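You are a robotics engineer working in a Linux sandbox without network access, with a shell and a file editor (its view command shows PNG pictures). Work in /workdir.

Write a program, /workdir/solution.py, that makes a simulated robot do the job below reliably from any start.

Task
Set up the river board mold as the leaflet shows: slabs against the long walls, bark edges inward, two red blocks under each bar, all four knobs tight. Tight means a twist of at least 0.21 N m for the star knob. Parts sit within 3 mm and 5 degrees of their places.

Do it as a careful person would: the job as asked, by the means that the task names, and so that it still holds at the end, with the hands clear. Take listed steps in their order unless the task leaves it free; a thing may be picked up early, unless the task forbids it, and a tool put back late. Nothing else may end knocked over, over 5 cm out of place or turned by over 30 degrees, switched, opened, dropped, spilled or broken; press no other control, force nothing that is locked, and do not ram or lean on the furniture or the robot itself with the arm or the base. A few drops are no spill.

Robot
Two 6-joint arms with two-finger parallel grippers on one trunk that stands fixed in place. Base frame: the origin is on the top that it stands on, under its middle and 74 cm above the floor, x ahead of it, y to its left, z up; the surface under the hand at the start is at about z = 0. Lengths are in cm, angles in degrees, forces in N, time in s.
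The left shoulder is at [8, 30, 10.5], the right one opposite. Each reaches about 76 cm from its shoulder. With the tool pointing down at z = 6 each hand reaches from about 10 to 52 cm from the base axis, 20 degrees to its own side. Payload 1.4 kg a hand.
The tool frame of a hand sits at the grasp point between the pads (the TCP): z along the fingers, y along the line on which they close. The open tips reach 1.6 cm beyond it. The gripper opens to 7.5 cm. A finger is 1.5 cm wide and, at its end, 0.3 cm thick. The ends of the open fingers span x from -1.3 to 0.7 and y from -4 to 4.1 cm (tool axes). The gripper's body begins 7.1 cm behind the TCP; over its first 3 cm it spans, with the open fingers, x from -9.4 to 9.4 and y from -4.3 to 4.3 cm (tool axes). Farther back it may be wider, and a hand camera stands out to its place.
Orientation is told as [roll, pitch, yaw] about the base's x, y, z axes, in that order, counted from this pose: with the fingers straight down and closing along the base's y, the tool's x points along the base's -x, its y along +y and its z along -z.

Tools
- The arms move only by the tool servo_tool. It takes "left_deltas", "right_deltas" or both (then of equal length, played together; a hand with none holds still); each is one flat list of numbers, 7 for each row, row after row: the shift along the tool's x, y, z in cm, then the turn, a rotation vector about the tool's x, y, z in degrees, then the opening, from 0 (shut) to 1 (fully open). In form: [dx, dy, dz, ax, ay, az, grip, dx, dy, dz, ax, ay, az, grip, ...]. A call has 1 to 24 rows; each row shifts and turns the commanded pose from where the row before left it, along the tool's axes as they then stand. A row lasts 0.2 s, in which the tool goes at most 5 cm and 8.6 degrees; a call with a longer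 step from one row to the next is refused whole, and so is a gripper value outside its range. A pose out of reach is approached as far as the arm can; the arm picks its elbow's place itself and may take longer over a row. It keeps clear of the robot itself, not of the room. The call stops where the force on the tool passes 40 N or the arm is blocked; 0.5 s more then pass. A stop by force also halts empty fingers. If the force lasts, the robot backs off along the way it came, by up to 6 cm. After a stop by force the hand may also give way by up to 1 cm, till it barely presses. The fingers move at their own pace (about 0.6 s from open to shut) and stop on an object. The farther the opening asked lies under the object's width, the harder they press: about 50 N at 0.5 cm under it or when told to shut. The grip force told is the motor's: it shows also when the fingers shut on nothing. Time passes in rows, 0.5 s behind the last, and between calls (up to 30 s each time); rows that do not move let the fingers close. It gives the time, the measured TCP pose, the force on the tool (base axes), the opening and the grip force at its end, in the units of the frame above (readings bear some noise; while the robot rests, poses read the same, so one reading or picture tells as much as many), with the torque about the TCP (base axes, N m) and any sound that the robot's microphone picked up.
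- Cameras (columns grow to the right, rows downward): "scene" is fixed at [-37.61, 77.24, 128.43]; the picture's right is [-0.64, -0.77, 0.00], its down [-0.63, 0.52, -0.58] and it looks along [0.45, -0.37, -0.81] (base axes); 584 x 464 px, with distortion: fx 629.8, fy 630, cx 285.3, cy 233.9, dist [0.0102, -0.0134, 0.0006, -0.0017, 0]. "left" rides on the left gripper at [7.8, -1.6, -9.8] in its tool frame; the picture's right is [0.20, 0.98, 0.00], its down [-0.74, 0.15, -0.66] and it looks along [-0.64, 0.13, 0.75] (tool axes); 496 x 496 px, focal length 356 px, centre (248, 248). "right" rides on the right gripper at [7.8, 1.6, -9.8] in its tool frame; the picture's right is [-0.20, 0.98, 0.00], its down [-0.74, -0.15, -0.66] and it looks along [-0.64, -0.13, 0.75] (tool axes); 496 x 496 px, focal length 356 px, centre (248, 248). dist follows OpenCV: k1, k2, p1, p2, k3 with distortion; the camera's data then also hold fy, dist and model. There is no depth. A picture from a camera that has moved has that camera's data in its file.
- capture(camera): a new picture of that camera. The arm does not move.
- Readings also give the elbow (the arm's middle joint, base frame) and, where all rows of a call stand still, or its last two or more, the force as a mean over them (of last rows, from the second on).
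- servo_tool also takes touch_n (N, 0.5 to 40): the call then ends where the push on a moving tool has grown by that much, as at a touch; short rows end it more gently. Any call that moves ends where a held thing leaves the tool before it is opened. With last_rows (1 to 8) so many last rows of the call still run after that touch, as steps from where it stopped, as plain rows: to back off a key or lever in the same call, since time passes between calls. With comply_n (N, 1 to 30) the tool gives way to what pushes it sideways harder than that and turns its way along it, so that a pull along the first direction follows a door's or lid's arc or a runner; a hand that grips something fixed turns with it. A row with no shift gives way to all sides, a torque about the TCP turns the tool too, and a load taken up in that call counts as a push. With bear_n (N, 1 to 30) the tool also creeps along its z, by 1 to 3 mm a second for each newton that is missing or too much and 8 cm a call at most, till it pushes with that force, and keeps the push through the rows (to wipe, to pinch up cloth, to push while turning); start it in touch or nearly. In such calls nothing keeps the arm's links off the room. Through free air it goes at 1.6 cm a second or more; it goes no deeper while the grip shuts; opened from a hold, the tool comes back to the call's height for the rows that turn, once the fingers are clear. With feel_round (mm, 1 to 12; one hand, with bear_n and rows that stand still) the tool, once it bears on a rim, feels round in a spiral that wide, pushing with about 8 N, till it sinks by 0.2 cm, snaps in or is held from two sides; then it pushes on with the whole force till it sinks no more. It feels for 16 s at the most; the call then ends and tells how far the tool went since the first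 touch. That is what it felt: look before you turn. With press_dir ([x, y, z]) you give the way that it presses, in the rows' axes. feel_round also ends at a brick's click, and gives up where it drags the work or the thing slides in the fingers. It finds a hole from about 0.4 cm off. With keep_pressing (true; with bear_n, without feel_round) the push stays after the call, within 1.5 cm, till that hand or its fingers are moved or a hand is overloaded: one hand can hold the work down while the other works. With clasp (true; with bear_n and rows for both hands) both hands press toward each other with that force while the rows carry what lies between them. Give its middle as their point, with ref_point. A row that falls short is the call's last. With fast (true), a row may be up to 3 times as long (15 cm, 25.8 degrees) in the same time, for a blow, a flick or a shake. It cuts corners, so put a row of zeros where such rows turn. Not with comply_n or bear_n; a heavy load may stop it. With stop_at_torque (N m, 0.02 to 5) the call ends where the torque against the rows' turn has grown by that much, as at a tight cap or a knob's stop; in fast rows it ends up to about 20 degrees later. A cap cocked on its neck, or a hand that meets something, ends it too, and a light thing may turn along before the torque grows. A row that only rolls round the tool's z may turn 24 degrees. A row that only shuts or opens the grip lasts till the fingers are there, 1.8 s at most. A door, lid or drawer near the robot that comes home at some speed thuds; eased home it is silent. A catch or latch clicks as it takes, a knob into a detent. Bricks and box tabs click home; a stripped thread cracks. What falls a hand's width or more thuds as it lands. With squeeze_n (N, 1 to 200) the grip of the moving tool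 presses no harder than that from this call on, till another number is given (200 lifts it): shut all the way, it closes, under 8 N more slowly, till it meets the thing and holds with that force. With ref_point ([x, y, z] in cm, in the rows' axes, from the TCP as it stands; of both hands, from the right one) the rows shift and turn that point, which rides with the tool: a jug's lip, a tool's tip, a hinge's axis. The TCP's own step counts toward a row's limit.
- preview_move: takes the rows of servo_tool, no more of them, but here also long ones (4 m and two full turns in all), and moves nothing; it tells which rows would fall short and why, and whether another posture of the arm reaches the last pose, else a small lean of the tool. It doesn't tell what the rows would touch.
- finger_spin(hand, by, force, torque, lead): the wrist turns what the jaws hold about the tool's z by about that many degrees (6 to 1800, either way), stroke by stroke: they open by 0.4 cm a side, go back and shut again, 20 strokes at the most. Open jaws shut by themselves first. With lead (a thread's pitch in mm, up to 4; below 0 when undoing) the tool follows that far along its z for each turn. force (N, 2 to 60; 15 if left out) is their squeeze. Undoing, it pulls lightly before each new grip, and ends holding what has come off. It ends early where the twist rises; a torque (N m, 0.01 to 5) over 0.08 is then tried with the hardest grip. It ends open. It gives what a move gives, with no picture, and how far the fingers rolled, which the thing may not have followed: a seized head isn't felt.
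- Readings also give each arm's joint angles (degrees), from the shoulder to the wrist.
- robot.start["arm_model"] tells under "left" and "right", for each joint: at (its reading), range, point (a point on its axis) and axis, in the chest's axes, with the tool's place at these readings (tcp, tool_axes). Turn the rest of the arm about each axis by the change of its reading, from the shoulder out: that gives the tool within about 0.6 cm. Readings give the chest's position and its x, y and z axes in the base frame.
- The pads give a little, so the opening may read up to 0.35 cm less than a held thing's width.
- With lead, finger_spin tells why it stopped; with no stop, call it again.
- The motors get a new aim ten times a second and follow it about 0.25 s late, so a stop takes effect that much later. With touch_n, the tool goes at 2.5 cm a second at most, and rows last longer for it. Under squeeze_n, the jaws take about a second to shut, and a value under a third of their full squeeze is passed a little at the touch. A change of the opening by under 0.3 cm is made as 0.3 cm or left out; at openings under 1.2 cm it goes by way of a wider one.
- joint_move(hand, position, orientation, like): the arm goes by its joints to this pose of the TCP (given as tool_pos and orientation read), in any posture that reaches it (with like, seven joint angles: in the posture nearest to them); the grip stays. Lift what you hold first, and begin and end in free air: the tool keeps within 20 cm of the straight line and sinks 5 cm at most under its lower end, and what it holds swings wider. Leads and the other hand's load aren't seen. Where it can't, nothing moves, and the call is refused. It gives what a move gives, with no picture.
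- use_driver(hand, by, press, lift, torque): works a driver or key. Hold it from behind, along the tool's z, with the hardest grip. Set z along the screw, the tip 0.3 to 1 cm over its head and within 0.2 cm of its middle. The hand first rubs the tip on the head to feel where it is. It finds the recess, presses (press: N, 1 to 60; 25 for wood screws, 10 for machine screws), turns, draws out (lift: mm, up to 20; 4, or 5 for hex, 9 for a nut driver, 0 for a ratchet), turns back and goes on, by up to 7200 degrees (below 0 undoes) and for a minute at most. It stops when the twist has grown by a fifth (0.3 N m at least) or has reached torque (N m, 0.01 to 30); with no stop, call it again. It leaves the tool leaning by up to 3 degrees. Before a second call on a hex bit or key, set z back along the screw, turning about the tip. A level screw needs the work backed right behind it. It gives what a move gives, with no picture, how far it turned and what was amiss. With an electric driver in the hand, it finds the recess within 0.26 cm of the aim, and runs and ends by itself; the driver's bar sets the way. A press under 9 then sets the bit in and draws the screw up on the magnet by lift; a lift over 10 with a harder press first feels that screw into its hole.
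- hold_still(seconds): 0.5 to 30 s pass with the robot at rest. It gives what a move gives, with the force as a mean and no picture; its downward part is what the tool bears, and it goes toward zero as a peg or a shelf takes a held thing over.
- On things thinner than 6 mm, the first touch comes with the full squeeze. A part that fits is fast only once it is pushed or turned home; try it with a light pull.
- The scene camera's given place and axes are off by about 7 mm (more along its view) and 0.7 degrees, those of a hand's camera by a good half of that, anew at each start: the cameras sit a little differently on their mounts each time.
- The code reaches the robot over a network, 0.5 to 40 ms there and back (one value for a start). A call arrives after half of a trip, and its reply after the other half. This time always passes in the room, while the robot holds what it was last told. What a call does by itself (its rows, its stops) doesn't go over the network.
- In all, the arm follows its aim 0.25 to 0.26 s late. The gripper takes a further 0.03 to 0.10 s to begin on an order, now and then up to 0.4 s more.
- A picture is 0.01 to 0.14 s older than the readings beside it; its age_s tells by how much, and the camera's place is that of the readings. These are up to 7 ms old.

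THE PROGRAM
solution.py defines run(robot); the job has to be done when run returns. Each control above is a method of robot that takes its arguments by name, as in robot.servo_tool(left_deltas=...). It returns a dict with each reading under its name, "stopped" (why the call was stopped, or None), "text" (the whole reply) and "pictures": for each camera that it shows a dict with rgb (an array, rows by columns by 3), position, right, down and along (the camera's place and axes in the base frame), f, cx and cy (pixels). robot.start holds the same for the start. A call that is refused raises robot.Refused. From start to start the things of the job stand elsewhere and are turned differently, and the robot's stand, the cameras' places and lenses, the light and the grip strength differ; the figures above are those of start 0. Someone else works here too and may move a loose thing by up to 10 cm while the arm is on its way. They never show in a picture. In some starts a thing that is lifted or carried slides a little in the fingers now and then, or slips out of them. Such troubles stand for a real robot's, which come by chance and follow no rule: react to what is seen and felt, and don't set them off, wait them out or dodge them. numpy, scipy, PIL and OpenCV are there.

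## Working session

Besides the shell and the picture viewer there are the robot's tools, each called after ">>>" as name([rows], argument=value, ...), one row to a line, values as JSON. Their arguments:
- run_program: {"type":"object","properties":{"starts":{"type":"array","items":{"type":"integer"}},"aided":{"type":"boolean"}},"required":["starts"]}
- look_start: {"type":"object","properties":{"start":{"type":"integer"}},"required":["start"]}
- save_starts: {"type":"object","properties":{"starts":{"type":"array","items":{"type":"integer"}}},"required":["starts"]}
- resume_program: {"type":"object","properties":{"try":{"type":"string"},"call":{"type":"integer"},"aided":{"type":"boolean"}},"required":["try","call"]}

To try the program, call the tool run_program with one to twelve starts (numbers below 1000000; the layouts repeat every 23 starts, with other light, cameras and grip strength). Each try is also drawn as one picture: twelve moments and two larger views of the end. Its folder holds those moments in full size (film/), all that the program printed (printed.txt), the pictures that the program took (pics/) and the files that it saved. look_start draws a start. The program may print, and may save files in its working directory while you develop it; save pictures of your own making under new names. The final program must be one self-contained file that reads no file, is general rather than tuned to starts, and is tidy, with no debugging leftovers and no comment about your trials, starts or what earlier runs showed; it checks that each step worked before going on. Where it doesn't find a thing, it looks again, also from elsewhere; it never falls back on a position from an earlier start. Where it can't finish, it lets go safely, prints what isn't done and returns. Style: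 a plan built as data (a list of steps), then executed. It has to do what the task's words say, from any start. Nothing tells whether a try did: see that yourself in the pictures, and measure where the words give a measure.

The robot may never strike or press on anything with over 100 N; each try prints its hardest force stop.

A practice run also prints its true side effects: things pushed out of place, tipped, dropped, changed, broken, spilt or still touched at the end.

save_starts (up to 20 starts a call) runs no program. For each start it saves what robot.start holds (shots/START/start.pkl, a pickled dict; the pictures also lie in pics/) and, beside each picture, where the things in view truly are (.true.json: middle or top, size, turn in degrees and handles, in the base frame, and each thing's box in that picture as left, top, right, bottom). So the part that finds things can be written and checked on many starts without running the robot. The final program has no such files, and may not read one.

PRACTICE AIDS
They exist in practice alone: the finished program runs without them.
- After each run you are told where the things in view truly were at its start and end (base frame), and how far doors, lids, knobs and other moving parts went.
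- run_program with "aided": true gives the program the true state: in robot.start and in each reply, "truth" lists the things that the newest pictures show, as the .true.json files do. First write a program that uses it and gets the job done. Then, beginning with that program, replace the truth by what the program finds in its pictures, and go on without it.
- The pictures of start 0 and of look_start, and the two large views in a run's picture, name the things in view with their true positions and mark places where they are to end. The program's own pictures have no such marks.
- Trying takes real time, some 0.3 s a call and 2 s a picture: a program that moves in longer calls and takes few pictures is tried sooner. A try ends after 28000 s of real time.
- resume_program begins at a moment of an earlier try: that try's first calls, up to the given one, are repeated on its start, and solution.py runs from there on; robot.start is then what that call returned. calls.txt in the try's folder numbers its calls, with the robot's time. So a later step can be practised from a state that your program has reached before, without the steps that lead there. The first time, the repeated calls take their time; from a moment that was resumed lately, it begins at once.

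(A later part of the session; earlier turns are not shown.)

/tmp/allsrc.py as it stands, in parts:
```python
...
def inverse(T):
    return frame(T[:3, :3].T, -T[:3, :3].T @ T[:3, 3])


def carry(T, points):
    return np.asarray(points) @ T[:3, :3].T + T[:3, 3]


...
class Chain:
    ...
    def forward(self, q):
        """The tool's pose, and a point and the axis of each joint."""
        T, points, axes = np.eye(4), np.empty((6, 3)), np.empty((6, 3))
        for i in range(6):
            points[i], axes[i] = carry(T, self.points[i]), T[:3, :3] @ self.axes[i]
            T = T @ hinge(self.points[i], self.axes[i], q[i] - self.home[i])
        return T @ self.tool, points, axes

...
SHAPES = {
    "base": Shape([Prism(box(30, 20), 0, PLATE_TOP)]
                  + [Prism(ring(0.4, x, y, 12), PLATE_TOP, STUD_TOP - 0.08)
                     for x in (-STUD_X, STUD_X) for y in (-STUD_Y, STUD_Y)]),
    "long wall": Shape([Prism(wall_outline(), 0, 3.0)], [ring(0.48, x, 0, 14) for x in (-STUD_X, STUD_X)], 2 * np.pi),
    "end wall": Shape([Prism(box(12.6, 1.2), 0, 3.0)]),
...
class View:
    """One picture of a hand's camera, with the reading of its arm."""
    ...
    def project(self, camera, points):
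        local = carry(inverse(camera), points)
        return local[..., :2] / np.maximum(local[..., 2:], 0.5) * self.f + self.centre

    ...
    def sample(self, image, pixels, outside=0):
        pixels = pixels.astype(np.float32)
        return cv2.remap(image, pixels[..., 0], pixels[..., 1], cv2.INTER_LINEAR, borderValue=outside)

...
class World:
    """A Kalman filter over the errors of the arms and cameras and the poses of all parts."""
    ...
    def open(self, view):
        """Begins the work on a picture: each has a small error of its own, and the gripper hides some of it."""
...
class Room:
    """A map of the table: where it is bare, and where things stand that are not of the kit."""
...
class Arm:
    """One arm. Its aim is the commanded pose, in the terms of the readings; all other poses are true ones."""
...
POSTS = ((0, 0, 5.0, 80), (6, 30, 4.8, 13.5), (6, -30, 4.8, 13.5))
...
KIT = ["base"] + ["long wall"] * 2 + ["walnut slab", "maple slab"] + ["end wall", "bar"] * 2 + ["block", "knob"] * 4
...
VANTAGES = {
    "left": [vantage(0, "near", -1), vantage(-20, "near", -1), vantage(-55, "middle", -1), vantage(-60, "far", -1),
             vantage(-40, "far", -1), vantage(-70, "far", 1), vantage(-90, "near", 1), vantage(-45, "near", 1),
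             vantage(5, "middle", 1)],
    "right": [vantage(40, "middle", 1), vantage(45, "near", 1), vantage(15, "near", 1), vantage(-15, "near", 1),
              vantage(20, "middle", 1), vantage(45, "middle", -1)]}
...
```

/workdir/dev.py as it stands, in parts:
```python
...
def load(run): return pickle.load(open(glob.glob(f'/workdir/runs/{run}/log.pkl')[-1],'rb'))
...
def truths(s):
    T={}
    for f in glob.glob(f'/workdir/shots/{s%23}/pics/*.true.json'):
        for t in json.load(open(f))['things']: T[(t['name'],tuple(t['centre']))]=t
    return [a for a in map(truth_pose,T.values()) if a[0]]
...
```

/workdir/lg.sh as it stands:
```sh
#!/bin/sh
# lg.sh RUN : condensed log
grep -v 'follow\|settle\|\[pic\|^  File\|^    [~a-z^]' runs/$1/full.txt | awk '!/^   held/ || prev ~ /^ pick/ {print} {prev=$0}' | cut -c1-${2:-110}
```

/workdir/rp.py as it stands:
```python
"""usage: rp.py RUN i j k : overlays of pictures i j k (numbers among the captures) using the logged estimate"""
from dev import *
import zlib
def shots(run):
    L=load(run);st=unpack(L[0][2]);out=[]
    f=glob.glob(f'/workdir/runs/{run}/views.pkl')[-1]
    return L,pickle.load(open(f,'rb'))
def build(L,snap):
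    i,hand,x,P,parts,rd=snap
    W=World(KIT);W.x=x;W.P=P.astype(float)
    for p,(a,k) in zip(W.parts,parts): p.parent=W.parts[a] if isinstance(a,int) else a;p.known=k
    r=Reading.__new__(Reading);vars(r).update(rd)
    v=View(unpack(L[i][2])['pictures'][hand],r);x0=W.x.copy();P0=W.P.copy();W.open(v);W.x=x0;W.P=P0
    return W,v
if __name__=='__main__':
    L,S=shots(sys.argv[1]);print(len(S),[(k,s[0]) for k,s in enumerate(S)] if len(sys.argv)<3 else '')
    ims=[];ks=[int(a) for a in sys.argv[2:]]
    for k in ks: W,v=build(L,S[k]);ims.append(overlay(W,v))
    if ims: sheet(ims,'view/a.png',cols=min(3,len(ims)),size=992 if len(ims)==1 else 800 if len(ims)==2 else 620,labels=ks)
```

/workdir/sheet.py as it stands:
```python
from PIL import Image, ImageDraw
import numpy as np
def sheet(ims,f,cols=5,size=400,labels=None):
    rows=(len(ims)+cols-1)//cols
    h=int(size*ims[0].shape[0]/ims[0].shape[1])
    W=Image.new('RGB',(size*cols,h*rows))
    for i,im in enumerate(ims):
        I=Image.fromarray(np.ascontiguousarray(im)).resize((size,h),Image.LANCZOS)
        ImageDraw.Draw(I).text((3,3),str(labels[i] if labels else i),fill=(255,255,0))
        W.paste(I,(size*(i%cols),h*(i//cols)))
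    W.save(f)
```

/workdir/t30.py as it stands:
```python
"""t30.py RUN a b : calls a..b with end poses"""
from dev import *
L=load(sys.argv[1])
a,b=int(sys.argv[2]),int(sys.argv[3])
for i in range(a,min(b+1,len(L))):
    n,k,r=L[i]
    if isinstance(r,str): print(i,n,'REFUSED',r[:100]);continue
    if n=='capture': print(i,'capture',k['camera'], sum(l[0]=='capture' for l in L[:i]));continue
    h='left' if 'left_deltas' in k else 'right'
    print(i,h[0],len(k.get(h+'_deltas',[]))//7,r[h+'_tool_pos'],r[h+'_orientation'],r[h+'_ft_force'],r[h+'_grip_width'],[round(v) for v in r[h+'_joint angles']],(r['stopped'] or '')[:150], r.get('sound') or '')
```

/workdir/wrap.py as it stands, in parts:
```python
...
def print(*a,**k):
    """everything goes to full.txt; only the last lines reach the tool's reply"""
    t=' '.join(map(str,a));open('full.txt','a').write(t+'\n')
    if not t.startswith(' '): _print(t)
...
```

```bash
cd /workdir; python3 t30.py 023_start17 40 62 | cut -c1-200 | grep -B6 -A1 'left the'; python3 t30.py 027_start21 40 100 | cut -c1-200| grep -B5 -A1 'left the';  python3 t30.py 027_start4 240 454 | cut -c1-200| grep -B5 -A1 'left the'; ./lg.sh 026_start20 | grep -B5 -A8 'not show'; ./lg.sh 023_start13 | grep -A40 'moved 18' | grep -v 'checkp\|sink\|touch' | head -30
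```

```text
46 l 1 [34.16, 42.32, 2.42] [-2.4, -0.5, 2.7] [-1.4, -0.5, 0.9] 5.59 [-22, 21, 0, 103, 56, 88, -20]  
47 l 1 [34.29, 42.6, 2.38] [-2.2, -1.0, 2.8] [-0.3, -0.6, 0.9] 5.59 [-23, 21, 0, 103, 56, 88, -20]  
48 l 1 [34.28, 42.63, 2.39] [-2.2, -1.0, 2.8] [2.2, 0.1, 1.6] 2.57 [-23, 21, 0, 103, 56, 88, -20]  
49 l 1 [33.79, 42.43, 3.48] [-2.8, 0.8, 2.8] [-3.1, -2.4, -4.0] 2.57 [-23, 21, 0, 101, 60, 88, -20]  
50 capture left 16
51 l 7 [33.01, 36.13, 11.04] [-2.6, -1.0, 3.1] [-0.1, 0.0, 0.0] 0.0 [-13, 10, 0, 97, 73, 87, -10] stopped in row 6 (left hand): the held thing left the tool; the commanded pose is now the measured one
52 l 1 [33.0, 36.13, 11.04] [-2.6, -1.0, 3.1] [-0.2, -0.3, 0.1] 0.0 [-13, 10, 0, 97, 73, 87, -10]  
399 l 2 [42.32, -13.55, 3.27] [-1.5, -27.9, -60.8] [0.4, -1.6, 0.3] 5.4 [49, 58, 0, 40, 54, 83, -11]  
400 l 2 [42.58, -13.66, 4.21] [-1.1, -28.8, -61.0] [-3.7, 2.5, -0.5] 5.4 [49, 58, 0, 39, 55, 83, -11]  
401 l 1 [42.49, -13.63, 3.7] [-1.0, -28.4, -60.9] [1.6, -1.7, 0.7] 1.92 [49, 58, 0, 40, 54, 83, -11]  
402 l 3 [42.58, -13.75, 6.82] [-0.8, -29.5, -61.1] [-3.1, 3.4, -0.9] 1.92 [49, 60, 0, 30, 62, 83, -11]  
403 capture left 80
404 l 24 [43.68, -11.5, 12.49] [0.2, -33.5, -58.8] [-3.5, 1.9, -2.3] 0.0 [47, 52, 0, 33, 62, 84, -10] stopped in row 4 (left hand): the held thing left the tool; the commanded pose is now the measured
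405 l 1 [43.67, -11.51, 12.49] [0.2, -33.5, -58.8] [-2.0, 2.2, -1.4] 0.0 [47, 52, 0, 33, 62, 84, -10]  
  align [-7.32  0.81  7.27] [7.36 1.03 9.49]
  align [-6.81  0.83  5.47] [6.88 1.38 8.22]
  sweep [ 4.35  0.45 10.18]
  sink -0.55 [4.92 0.45 8.06] [ 4.96  0.5  10.38] [-2.4  0.9 10.2]
  sink -0.55 [5.43 0.86 7.59] [ 5.48  1.01 10.22] [-2.7  0.6  9.8]
Trouble with the end wall: the end wall does not show in the fingers
 == checkpoint 261 trouble t=367
 set down [18.52  5.19  1.88 -0.01  0.07  0.03]
 == checkpoint 272  t=383
 pick end wall left [18.79  5.18  0.02] moved 0.27 0.5
   held [ 0.05  0.01 -2.43 -0.17 -0.16 -0.02] 1.11
  align [0.9  0.94 0.46] [0.9  1.02 0.46]
  align [-1.36 -1.41 -0.79] [1.36 1.65 1.37]
  align [ 0.84  1.16 -0.66] [0.84 1.34 1.07]
 pick block left [  9.87 -16.94  -0.  ] moved 18.98 0.1
 pick block left [ 10.02 -16.82   0.  ] moved 0.19 0.1
Trouble with the block: the block is not in the fingers
 pick block left [ 24.6 -18.5  -0. ] moved 5.24 0.3
 pick block left [ 24.57 -18.26  -0.01] moved 0.24 0.4
   held [ 0.27  0.13 -2.25 13.26  0.71 90.05] 2.18
 INSPECT block [-1.54  1.52 -0.03] [1.54 1.52 0.03] ('true', array([-2.79, -0.33, -0.  ]))
Trouble with the block: the block is off its place
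 pick block left [29.63 28.06  2.89] moved 0.16 0.0
   held [  0.18   0.11  -1.94  -1.93  -1.17 -89.99] 2.21
Trouble with the block: the block does not show in the fingers
 set down [38.35 36.89  0.05  0.   -0.01 -0.  ]
 pick block left [41.45 25.05 -1.82] moved 0.06 0.0
   held [ 0.01  0.13 -1.91 -0.8   3.6   0.03] 2.21
Trouble with the block: the block does not show in the fingers
 set down [30.67  7.87 -0.   -0.01 -0.01  0.  ]
 pick block left [ 29.62 -20.55   0.  ] moved 0.42 0.1
```

```bash
cd /workdir; ./lg.sh 026_start20 | grep -B45 'not show' | grep -A50 'pick end' | tail -46; grep -A3 -B4 'moved 18' runs/023_start13/full.txt | grep -v settle;  grep -B14 'moved 18' runs/023_start13/full.txt | grep 'pic \|pick\|Trou'
```

```text
 pick end wall left [37.86 60.8   0.02] moved 0.17 0.1
   held [ 0.12  0.02 -2.42 -0.16 -0.45 -0.16] 1.11
  align [ 0.23 -0.75 -0.23] [0.23 0.87 0.45]
  align [-0.1  -0.3  -1.48] [0.13 0.6  3.54]
  sink 2.10 [ 0.37  0.22 20.54] [ 0.37  0.31 20.64] [ 1.7  0.7 -0.5]
  sink -0.55 [1.05 0.23 0.54] [1.06 0.33 1.3 ] [-1.1  0.8  1.1]
 INSPECT end wall [ 0.09 -0.81  0.35] [0.09 0.85 0.98] ('true', array([-0.02, -0.93,  0.  ]))
 == checkpoint 131  t=206
 pick end wall left [45.93 73.7   1.9 ] moved 0.19 0.5
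   held [-1.   -0.02 -3.05 -0.68 28.84  0.17] 1.11
 set down [19.59 60.3   0.05 -0.01 -0.    1.89]
 pick end wall left [19.57 60.14  1.89] moved 0.17 0.1
   held [-0.07 -0.01 -2.49 -0.01  0.01 -0.12] 1.11
  align [ 0.95  0.12 -0.69] [0.95 0.37 0.95]
  align [-0.4  -0.12 -0.06] [0.4  0.29 0.35]
  sink 2.10 [ 0.89 -1.94 27.87] [ 0.89  2.3  28.4 ] [ 1.6 -0.2  4.4]
  sink 1.89 [ 0.17 -1.54 27.63] [ 0.17  1.68 28.18] [-1.8  0.5  3.8]
  align [ 0.11 -1.21 -0.97] [0.11 1.22 1.3 ]
  align [-1.02 -0.43 -1.33] [1.09 0.93 4.39]
  sweep [ 3.83  0.46 24.89]
  sink 1.86 [ 4.3   0.31 23.19] [ 4.32  0.36 24.87] [ 0.5  0.7 -0.6]
  sink 1.42 [ 4.66 -0.25 22.37] [ 4.69  0.3  24.28] [ 1.6 -0.5  2.2]
  align [6.88 0.86 1.22] [6.97 0.95 4.51]
  align [ 6.86  0.36 -0.91] [6.88 0.43 2.56]
  align [-11.21  -0.37   1.46] [11.26  0.43  3.99]
  sweep [-30.29   0.6   24.43]
  sink -0.55 [-29.77  -0.36  22.42] [29.98  0.85 27.5 ] [ 3.8  1.1 14. ]
  align [-21.53   0.02   4.38] [21.8   0.6  10.24]
  align [-15.46   2.06   2.26] [15.57  2.17  6.08]
  align [-10.17   4.06   1.71] [10.22  4.28  4.25]
  sweep [-10.17  -0.16  24.37]
  sink -0.55 [-9.06 -0.6  16.29] [ 9.07  0.82 16.92] [ 2.9 -0.7  8.5]
  sink -0.55 [-9.3  -0.5  13.38] [ 9.3   0.83 14.24] [0.9 0.8 7.5]
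  align [-9.11  2.23  4.3 ] [10.61  2.42 17.97]
  align [-7.32  0.81  7.27] [7.36 1.03 9.49]
  align [-6.81  0.83  5.47] [6.88 1.38 8.22]
  sweep [ 4.35  0.45 10.18]
  sink -0.55 [4.92 0.45 8.06] [ 4.96  0.5  10.38] [-2.4  0.9 10.2]
  sink -0.55 [5.43 0.86 7.59] [ 5.48  1.01 10.22] [-2.7  0.6  9.8]
Trouble with the end wall: the end wall does not show in the fingers
    [pic 69]
   follow block 0.0 0.5
    [pic 70]
    [pic 71]
 pick block left [  9.87 -16.94  -0.  ] moved 18.98 0.1
    [pic 72]
   follow block 0.98 0.5
 pick block left [ 10.02 -16.82   0.  ] moved 0.19 0.1
    [pic 68]
Trouble with the block: the block is off its place
    [pic 69]
    [pic 70]
    [pic 71]
 pick block left [  9.87 -16.94  -0.  ] moved 18.98 0.1
```

```bash
cd /workdir; python3 rp.py 023_start13 69 70 71 && cp view/a.png view/b.png; grep -n 'pic \|pick end\|align\|sweep' runs/026_start20/full.txt | sed -n '/19.57/,+22p' | cut -c1-60 | tr '\n' ' '
```

```text
160 
173: pick end wall left [19.57 60.14  1.89] moved 0.17 0.1 179:    [pic 35] 182:    [pic 36] 193:    [pic 37] 198:  align [ 0.95  0.12 -0.69] [0.95 0.37 0.95] 201:    [pic 38] 207:  align [-0.4  -0.12 -0.06] [0.4  0.29 0.35] 217:    [pic 39] 221:  align [ 0.11 -1.21 -0.97] [0.11 1.22 1.3 ] 229:    [pic 40] 234:  align [-1.02 -0.43 -1.33] [1.09 0.93 4.39] 235:  sweep [ 3.83  0.46 24.89] 245:    [pic 41] 251:  align [6.88 0.86 1.22] [6.97 0.95 4.51] 259:    [pic 42] 263:  align [ 6.86  0.36 -0.91] [6.88 0.43 2.56] 267:    [pic 43] 272:  align [-11.21  -0.37   1.46] [11.26  0.43  3.99] 273:  sweep [-30.29   0.6   24.43] 278:    [pic 44] 285:  align [-21.53   0.02   4.38] [21.8   0.6  10.24] 289:    [pic 45] 294:  align [-15.46   2.06   2.26] [15.57  2.17  6.08] 
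```

View /workdir/view/b.png

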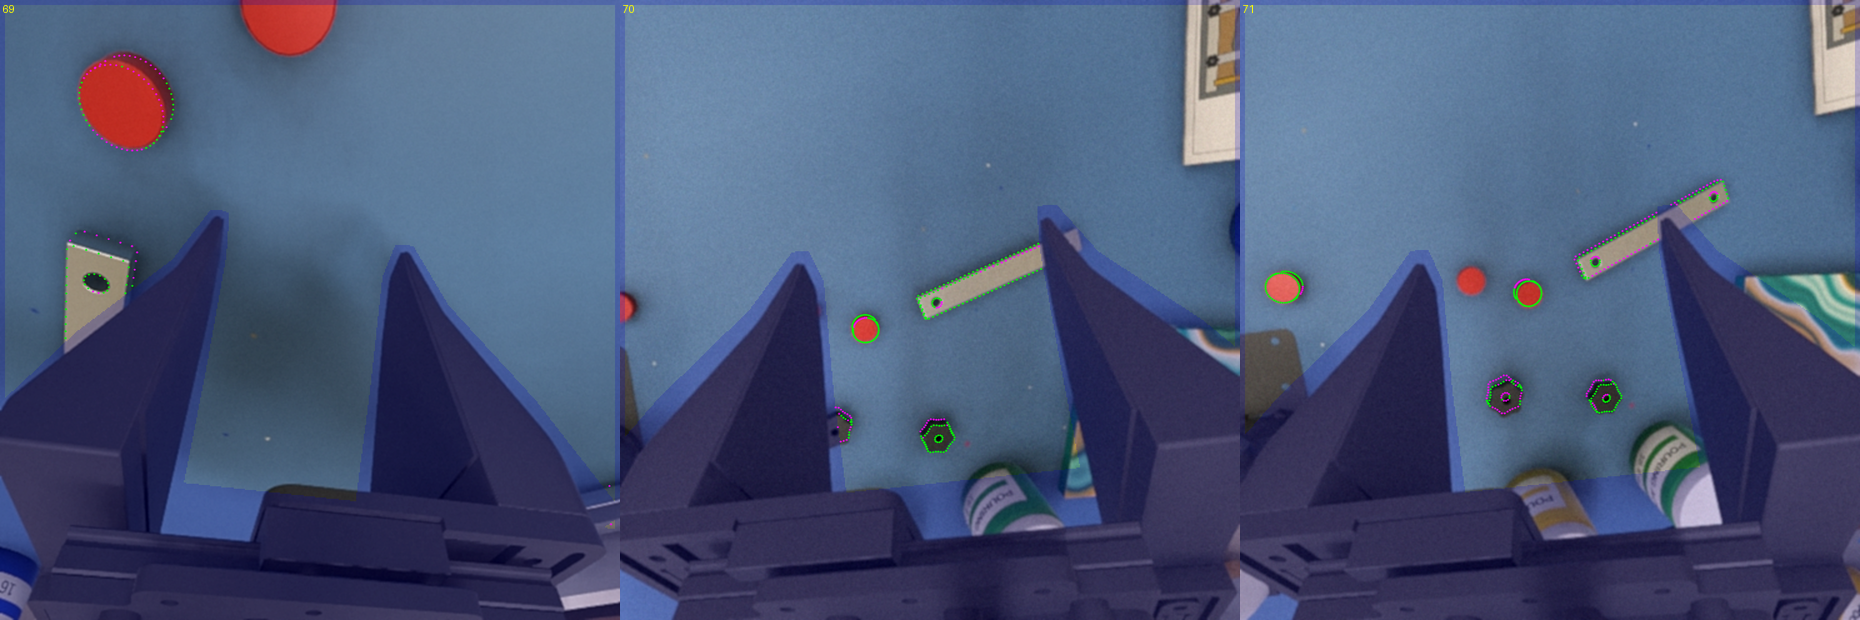

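```bash
cd /workdir; python3 rp.py 026_start20 38 39 40 41 43 44; sed -n 198,272p runs/026_start20/full.txt | grep -v settle | cut -c1-100
```

```text
73 
  align [ 0.95  0.12 -0.69] [0.95 0.37 0.95]
    [pic 38]
   follow end wall 0.83 0.075
   follow end wall 0.81 0.3
   follow end wall 0.89 0.8999999999999999
   held [ 0.06  0.06 -2.42  0.24 -0.78 -0.25] 1.11
   follow base 0.96 0.03
  align [-0.4  -0.12 -0.06] [0.4  0.29 0.35]
  sink 2.10 [ 0.89 -1.94 27.87] [ 0.89  2.3  28.4 ] [ 1.6 -0.2  4.4]
  sink 1.89 [ 0.17 -1.54 27.63] [ 0.17  1.68 28.18] [-1.8  0.5  3.8]
    [pic 39]
   follow end wall 0.89 0.075
   held [ 0.02  0.04 -2.43  0.2  -0.61 -0.16] 1.11
   follow base 0.96 0.03
  align [ 0.11 -1.21 -0.97] [0.11 1.22 1.3 ]
    [pic 40]
   follow end wall 0.8 0.075
   follow end wall 0.91 0.3
   held [-0.03  0.05 -2.54  0.16  2.19  0.33] 1.11
   follow base 0.97 0.03
  align [-1.02 -0.43 -1.33] [1.09 0.93 4.39]
  sweep [ 3.83  0.46 24.89]
  sink 1.86 [ 4.3   0.31 23.19] [ 4.32  0.36 24.87] [ 0.5  0.7 -0.6]
  sink 1.42 [ 4.66 -0.25 22.37] [ 4.69  0.3  24.28] [ 1.6 -0.5  2.2]
    [pic 41]
   follow end wall 0.85 0.075
   follow end wall 1.0 0.3
   held [ 0.02  0.04 -2.42  0.08 -0.23 -0.13] 1.11
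   follow base 0.87 0.03
   follow base 0.9 0.4
  align [6.88 0.86 1.22] [6.97 0.95 4.51]
    [pic 42]
   follow end wall 0.92 0.075
   held [ 0.05  0.02 -2.41  0.08 -0.41 -0.15] 1.11
   follow base 0.94 0.03
  align [ 6.86  0.36 -0.91] [6.88 0.43 2.56]
    [pic 43]
   follow end wall 0.97 0.075
   held [-0.04  0.03 -2.39  0.01 -0.53 -0.21] 1.11
   follow base 0.71 0.03
   follow base 0.84 0.4
  align [-11.21  -0.37   1.46] [11.26  0.43  3.99]
```

View /workdir/view/a.png

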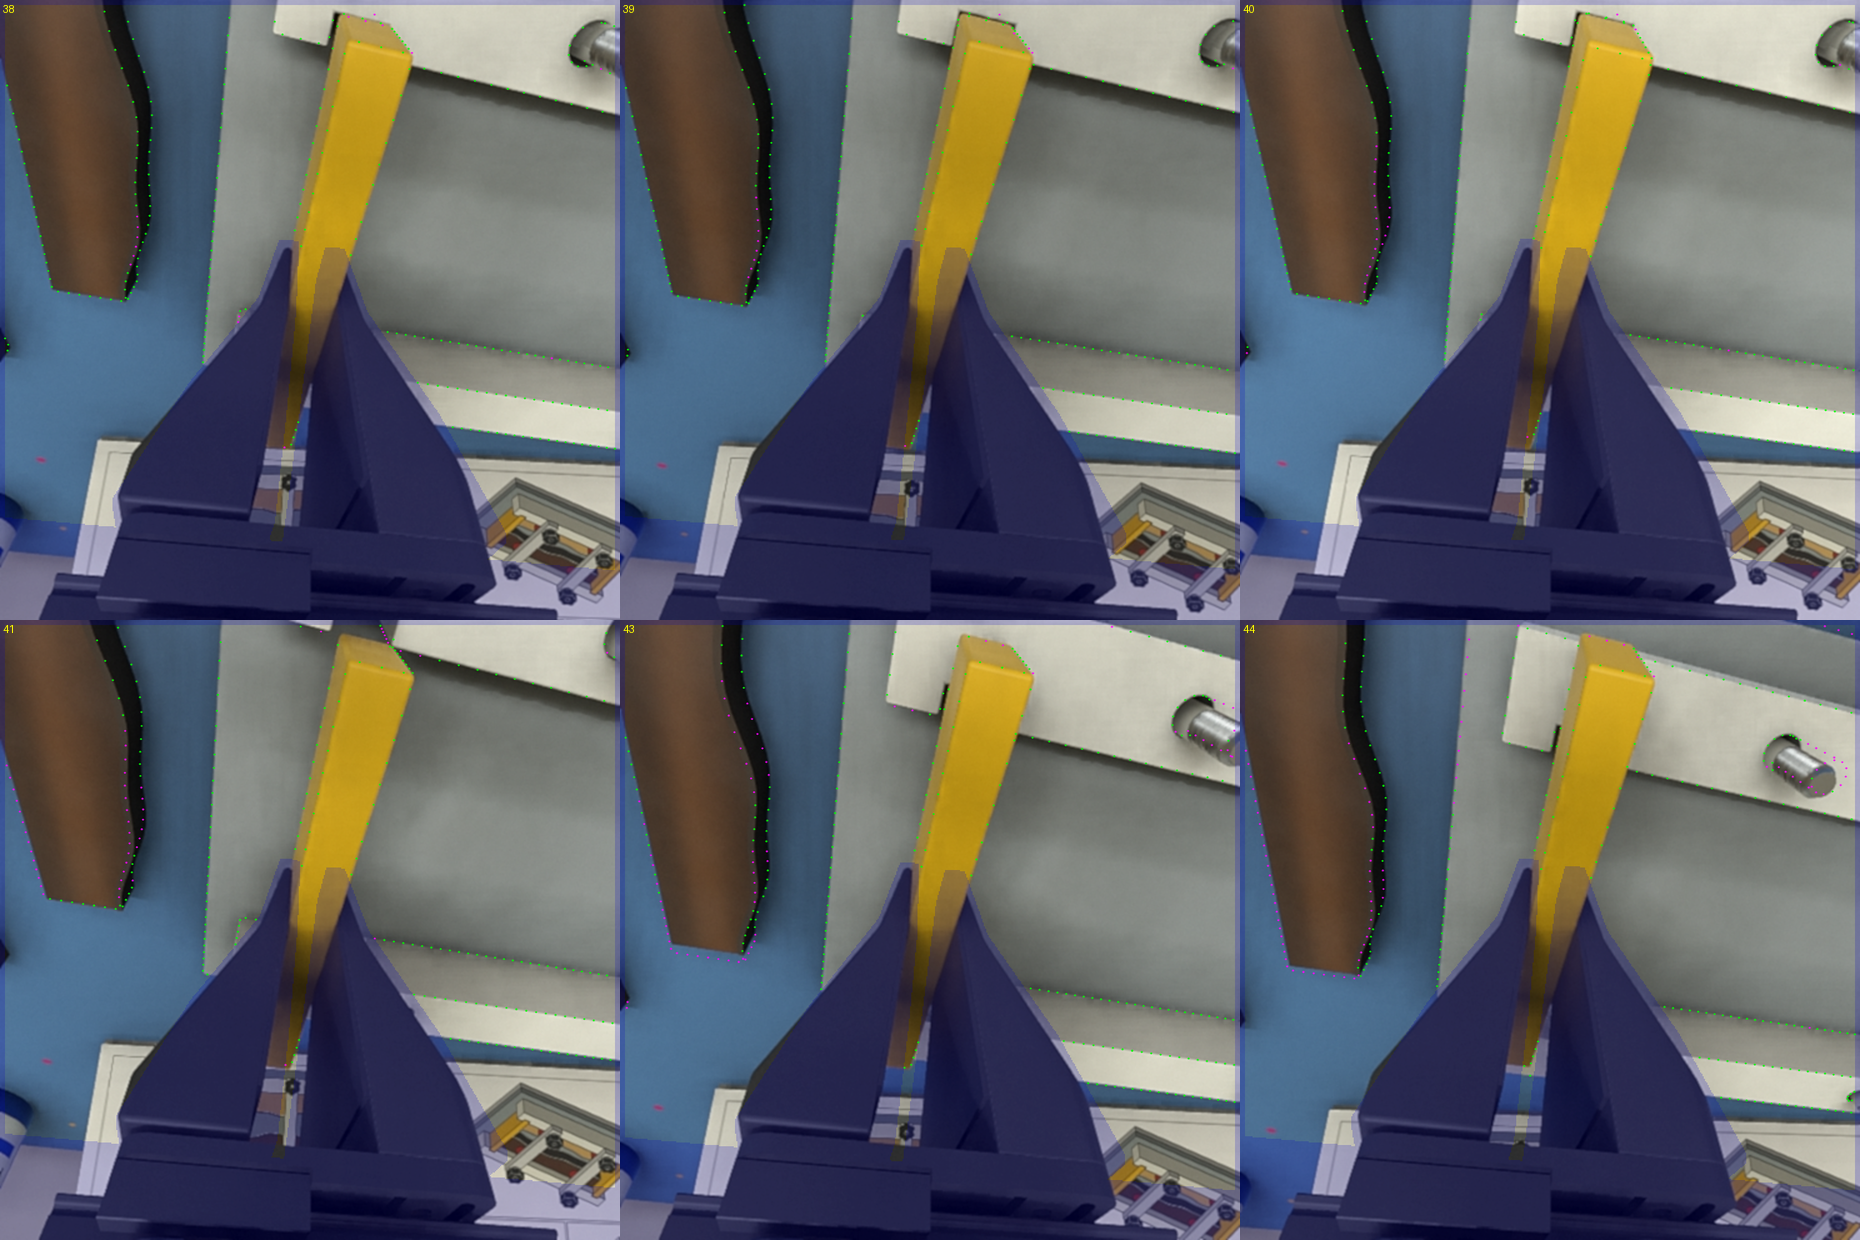

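```bash
cd /workdir; python3 t30.py 023_start13 200 330 | cut -c1-170 | grep -A8 'capture left 72'; grep -B3 -A12 'pick block left \[ *42' runs/027_start4/full.txt | cut -c1-100;  python3 t30.py 027_start4 392 403 | cut -c1-170; python3 rp.py 027_start4 79 80 && cp view/a.png view/b.png; python3 rp.py 023_start13 72 73
```

```text
292 capture left 72
293 l 3 [9.85, -15.99, 4.39] [0.9, 1.7, 0.0] [1.3, -1.8, 1.0] 5.4 [79, 49, 0, 53, 79, 88, 79]  
294 l 12 [9.87, -15.97, 4.32] [0.9, 1.6, 0.0] [0.8, -0.9, 2.1] 5.4 [79, 49, 0, 54, 78, 89, 79]  
295 l 13 [9.87, -15.98, 4.31] [0.9, 1.6, 0.0] [0.6, -0.5, 1.8] 5.4 [79, 49, 0, 54, 78, 89, 79]  
296 l 1 [9.85, -15.96, 3.78] [1.0, 1.5, 0.0] [-0.8, 2.0, -0.2] 0.0 [79, 49, 0, 55, 77, 89, 79]  
297 l 2 [9.9, -16.05, 6.31] [0.6, 1.4, -0.1] [-0.3, 6.1, -2.2] 0.0 [79, 49, 0, 49, 83, 89, 79]  
298 capture left 73
299 l 1 [9.88, -16.07, 6.32] [0.5, 1.4, -0.1] [-0.2, 4.2, -1.6] 0.0 [79, 49, 0, 49, 83, 89, 79]  
300 l 1 [9.95, -16.08, 6.34] [0.4, 1.4, 0.0] [0.4, 0.9, -0.4] 1.2 [79, 49, 0, 49, 83, 89, 79]  
392 l 5 [42.37, -13.46, 5.41] [-1.4, -27.8, -60.9] [5.8, -5.9, -0.1] 5.4 [49, 60, 0, 32, 61, 83, -11]  
393 l 2 [42.39, -13.63, 6.07] [-1.3, -28.4, -61.0] [1.2, -0.9, 0.8] 5.4 [49, 60, 0, 31, 62, 83, -11]  
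394 l 5 [42.46, -13.66, 3.76] [-1.3, -28.5, -61.0] [3.8, -4.2, 1.1] 5.4 [49, 58, 0, 39, 54, 83, -11]  
395 l 2 [42.36, -13.57, 3.19] [-1.4, -27.9, -60.9] [1.9, -2.4, 1.1] 5.4 [49, 58, 0, 40, 54, 83, -11]  
396 l 2 [42.35, -13.5, 3.26] [-1.4, -27.9, -60.9] [1.3, -1.6, -0.2] 5.4 [49, 58, 0, 41, 54, 83, -11]  
397 l 1 [42.28, -13.52, 3.51] [-1.4, -28.0, -61.0] [-3.4, 3.7, -1.8] 5.4 [49, 58, 0, 40, 54, 83, -11]  
398 l 1 [42.58, -13.79, 3.76] [-1.2, -28.9, -61.0] [-3.3, 3.4, -1.7] 5.4 [49, 58, 0, 40, 54, 83, -11]  
399 l 2 [42.32, -13.55, 3.27] [-1.5, -27.9, -60.8] [0.4, -1.6, 0.3] 5.4 [49, 58, 0, 40, 54, 83, -11]  
400 l 2 [42.58, -13.66, 4.21] [-1.1, -28.8, -61.0] [-3.7, 2.5, -0.5] 5.4 [49, 58, 0, 39, 55, 83, -11]  
401 l 1 [42.49, -13.63, 3.7] [-1.0, -28.4, -60.9] [1.6, -1.7, 0.7] 1.92 [49, 58, 0, 40, 54, 83, -11]  
402 l 3 [42.58, -13.75, 6.82] [-0.8, -29.5, -61.1] [-3.1, 3.4, -0.9] 1.92 [49, 60, 0, 30, 62, 83, -11]  
403 capture left 80
89 
160 
```

```bash
cd /workdir; python3 - <<'EOF'
from dev import *
L=load('023_start13');print(L[294][2]['text'][:500])
import re
num=lambda s:np.array([float(v) for v in re.findall(r'-?\d+\.?\d*(?:e-?\d+)?',s)])
S=[]
for f in glob.glob('runs/027*/full.txt'):
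    cur=[];prev=''
    for l in open(f):
        if l.startswith('   settle'): cur.append(num(l))
        else:
            if cur: S.append((prev,l,np.array(cur)))
            cur=[];prev=l
al=[s for p,n,s in S if 'align' in p or 'follow base' in p]
n=np.array([len(s) for s in al]);print(len(al),np.bincount(n))
d=np.array([np.linalg.norm(s[-1,:3]) for s in al]);print(np.percentile(d,[50,75,90,95,99,100]))
for s in [s for s in al if len(s)==7][:14]: print(np.linalg.norm(s[:,:3],axis=1).round(1),np.linalg.norm(s[:,3:],axis=1).round(1))
pk=[(p,s) for p,n,s in S if p.startswith(' pick')]
d=np.array([np.linalg.norm(s[-1,:3]) for p,s in pk]);print(len(pk),np.percentile(d,[50,75,90,95,99,100]))
for p,s in pk:
    if np.linalg.norm(s[-1,:3])>2: print(p[:40],np.linalg.norm(s[:,:3],axis=1).round(1))
EOF
```

```text
time_s: 562.1
left_tool_pos: [9.87, -15.97, 4.32]
left_orientation: [0.9, 1.6, 0.0]
left_ft_force: [0.8, -0.9, 2.1]
left_ft_torque: [0.02, 0.05, 0.06]
left_grip_width: 5.4
left_grasp_force: 0.1
left_joint angles: [79.3, 49.2, 0.0, 53.5, 78.5, 88.6, 79.2]
left_elbow: [10.09, 8.41, 27.71]
left hand out of reach, approached as far as the arm can: row 1 (row 1: the arm would meet the robot's body; short by 0.5 cm and 0.0 degrees)
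right_tool_pos: [19.34, -49.32, 27.29]
right_orientation: [-20.0, 24.7
149 [ 0 19 27 24 17 18 16 28]
[0.64 0.82 1.05 1.37 1.74 3.27]
[1.2 2.1 1.7 1.1 1.3 2.3 1.5] [0.1 0.6 0.1 0.1 0.1 0.6 0.3]
[2.4 1.5 1.6 1.3 1.2 0.8 1.5] [0.3 0.3 0.3 0.3 0.2 0.3 0.4]
[4.3 3.2 3.3 0.9 1.2 1.  0.9] [0.7 0.6 0.5 0.2 0.2 0.1 0.2]
[2.9 2.3 2.2 2.2 1.  1.2 0.9] [0.4 0.3 0.2 0.4 0.3 0.1 0.2]
[0.8 1.2 0.8 0.9 0.8 1.2 1.1] [0.3 0.2 0.3 0.2 0.2 0.2 0.3]
[1.1 2.5 2.  1.6 1.5 1.3 1.2] [0.2 0.4 0.3 0.2 0.2 0.2 0.2]
[2.4 1.  3.1 1.1 3.6 1.7 1.2] [0.6 0.3 0.4 0.4 0.5 0.4 0.2]
[2.3 2.  0.8 1.1 0.8 1.2 0.5] [0.3 0.2 0.2 0.3 0.2 0.4 0.1]
[3.8 2.7 2.1 1.7 2.1 1.7 0.6] [0.2 0.4 0.1 0.3 0.4 0.3 0.1]
[3.8 2.9 2.1 0.8 1.2 1.9 3.3] [0.2 0.4 0.2 0.3 0.2 0.2 0.5]
[1.6 1.3 1.1 1.  1.  1.2 0.6] [0.3 0.2 0.3 0.2 0.1 0.3 0.1]
[3.2 2.1 2.3 1.6 2.2 2.3 1. ] [0.4 0.5 0.4 0.3 0.3 0.2 0.1]
[5.4 2.9 1.8 2.5 1.6 1.6 0.6] [0.4 0.4 0.2 0.7 0.3 0.4 0.1]
[2.  1.4 1.8 1.2 1.2 1.3 1. ] [0.3 0.4 0.3 0.2 0.2 0.2 0.2]
85 [1.04 1.26 2.1  2.82 7.89 8.08]
 pick end wall left [41.34 72.28  0.12]  [10.2  3.5  4.4  2.2  5.3  4.2  1.6  1.8  4.7  2.4  4.2]
 pick block right [49.41 -6.2  -0.  ] mo [2.7 2.  1.9 2.6 2.3 1.6 1.8 2. ]
 pick maple slab right [43.18  0.74  2.9 [2.1 2.8 2.7 3.4 2.9 3.1 3.  2.6]
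 pick long wall left [33.56 43.25  0.03] [1.9 2.1 2.4 3.5 4.1 1.6 1.4 2.1]
 pick end wall left [35.94 67.58  2.01]  [2.4 3.  1.4 3.6 4.9 5.1 1.4 3.5]
 pick block left [ 33.56 -12.18  -0.  ]  [ 3.1  2.9 10.5  1.9  2.8  3.4  3.1  4.1  2.5  2.1]
 pick end wall left [43.87 75.79  1.17]  [9.1 4.3 2.1 2.8 4.1 7.9]
 pick maple slab left [43.    3.13 -0.05 [49.  44.3 37.6  5.   4.7  2.3  1.9  1.7  1.6  2.9]
 pick block left [ 41.92 -11.88  -0.  ]  [4.4 2.5 3.5 2.4 1.9 1.8 4.3 1.9 8.1]
 pick end wall left [23.67 69.59  0.1 ]  [3.  3.  1.9 1.5 1.3 2.  1.4 2.  1.3 2.3]
 pick block left [ 33.52 -15.28  -0.01]  [2.1 2.6 1.5 2.4 1.7 1.7 4.7 2.4]
```

```bash
cd /workdir; cat > t36.py <<'EOF'
"""coverage of the vantages"""
from dev import *
st=pickle.load(open('shots/0/start.pkl','rb'))
W=World(KIT)
class R: start=st
A={h:Arm(R,h,W) for h in('left','right')}
def cover(h,q,P):
    a=A[h];T=a.chain.forward(q)[0];v=View(st['pictures'][h],a.reading);W.open(v)
    cam=T@inverse(a.reading.tool)@v.told
    px=v.project(cam,P);clear=cv2.erode(v.clear,np.ones((25,25),'uint8'),borderValue=0)
    return (v.sample(clear,px)>0)&(np.linalg.norm(P[...,:2]-cam[:2,3],axis=-1)<1.0*cam[2,3]),T,cam
room=Room();P=np.dstack([room.grid,np.ones(room.SIZE)])
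def draw(V):
    n=sum(cover(h,q,P)[0].astype(int) for h in V for q in V[h])
    im=np.array([[255,255,255],[255,220,160],[170,220,170],[120,190,140]],'uint8')[np.minimum(n,3)];im=cv2.resize(im,None,fx=4,fy=4,interpolation=0)
    px=lambda p:np.rint((p[...,:2]-room.ORIGIN)/room.STEP*4+2).astype('int32')
    for s in range(23):
        for k,T in truths(s):
            if k!='base': o=SHAPES[k].outline;cv2.polylines(im,[px(carry(T,np.c_[o,0*o[:,0]]))],True,(200,0,0) if k=='block' else (0,0,0) if k=='knob' else (90,90,200),1)
    for x,y,r,h in POSTS: cv2.circle(im,tuple(map(int,px(np.array([x,y])))),int(r*8),(255,0,255))
    for g in range(-60,111,10): cv2.line(im,tuple(map(int,px(np.array([-20,g])))),tuple(map(int,px(np.array([90,g])))),(200,200,200) if g else (0,0,0))
    for g in range(-10,81,10): cv2.line(im,tuple(map(int,px(np.array([g,-65])))),tuple(map(int,px(np.array([g,115])))),(200,200,200) if g else (0,0,0))
    cv2.imwrite('view/a.png',np.ascontiguousarray(im.transpose(1,0,2)[::-1,::-1])[120:,:,::-1])
if __name__=='__main__':
    draw(VANTAGES)
EOF
python3 t36.py
```

```text
(no output)
```

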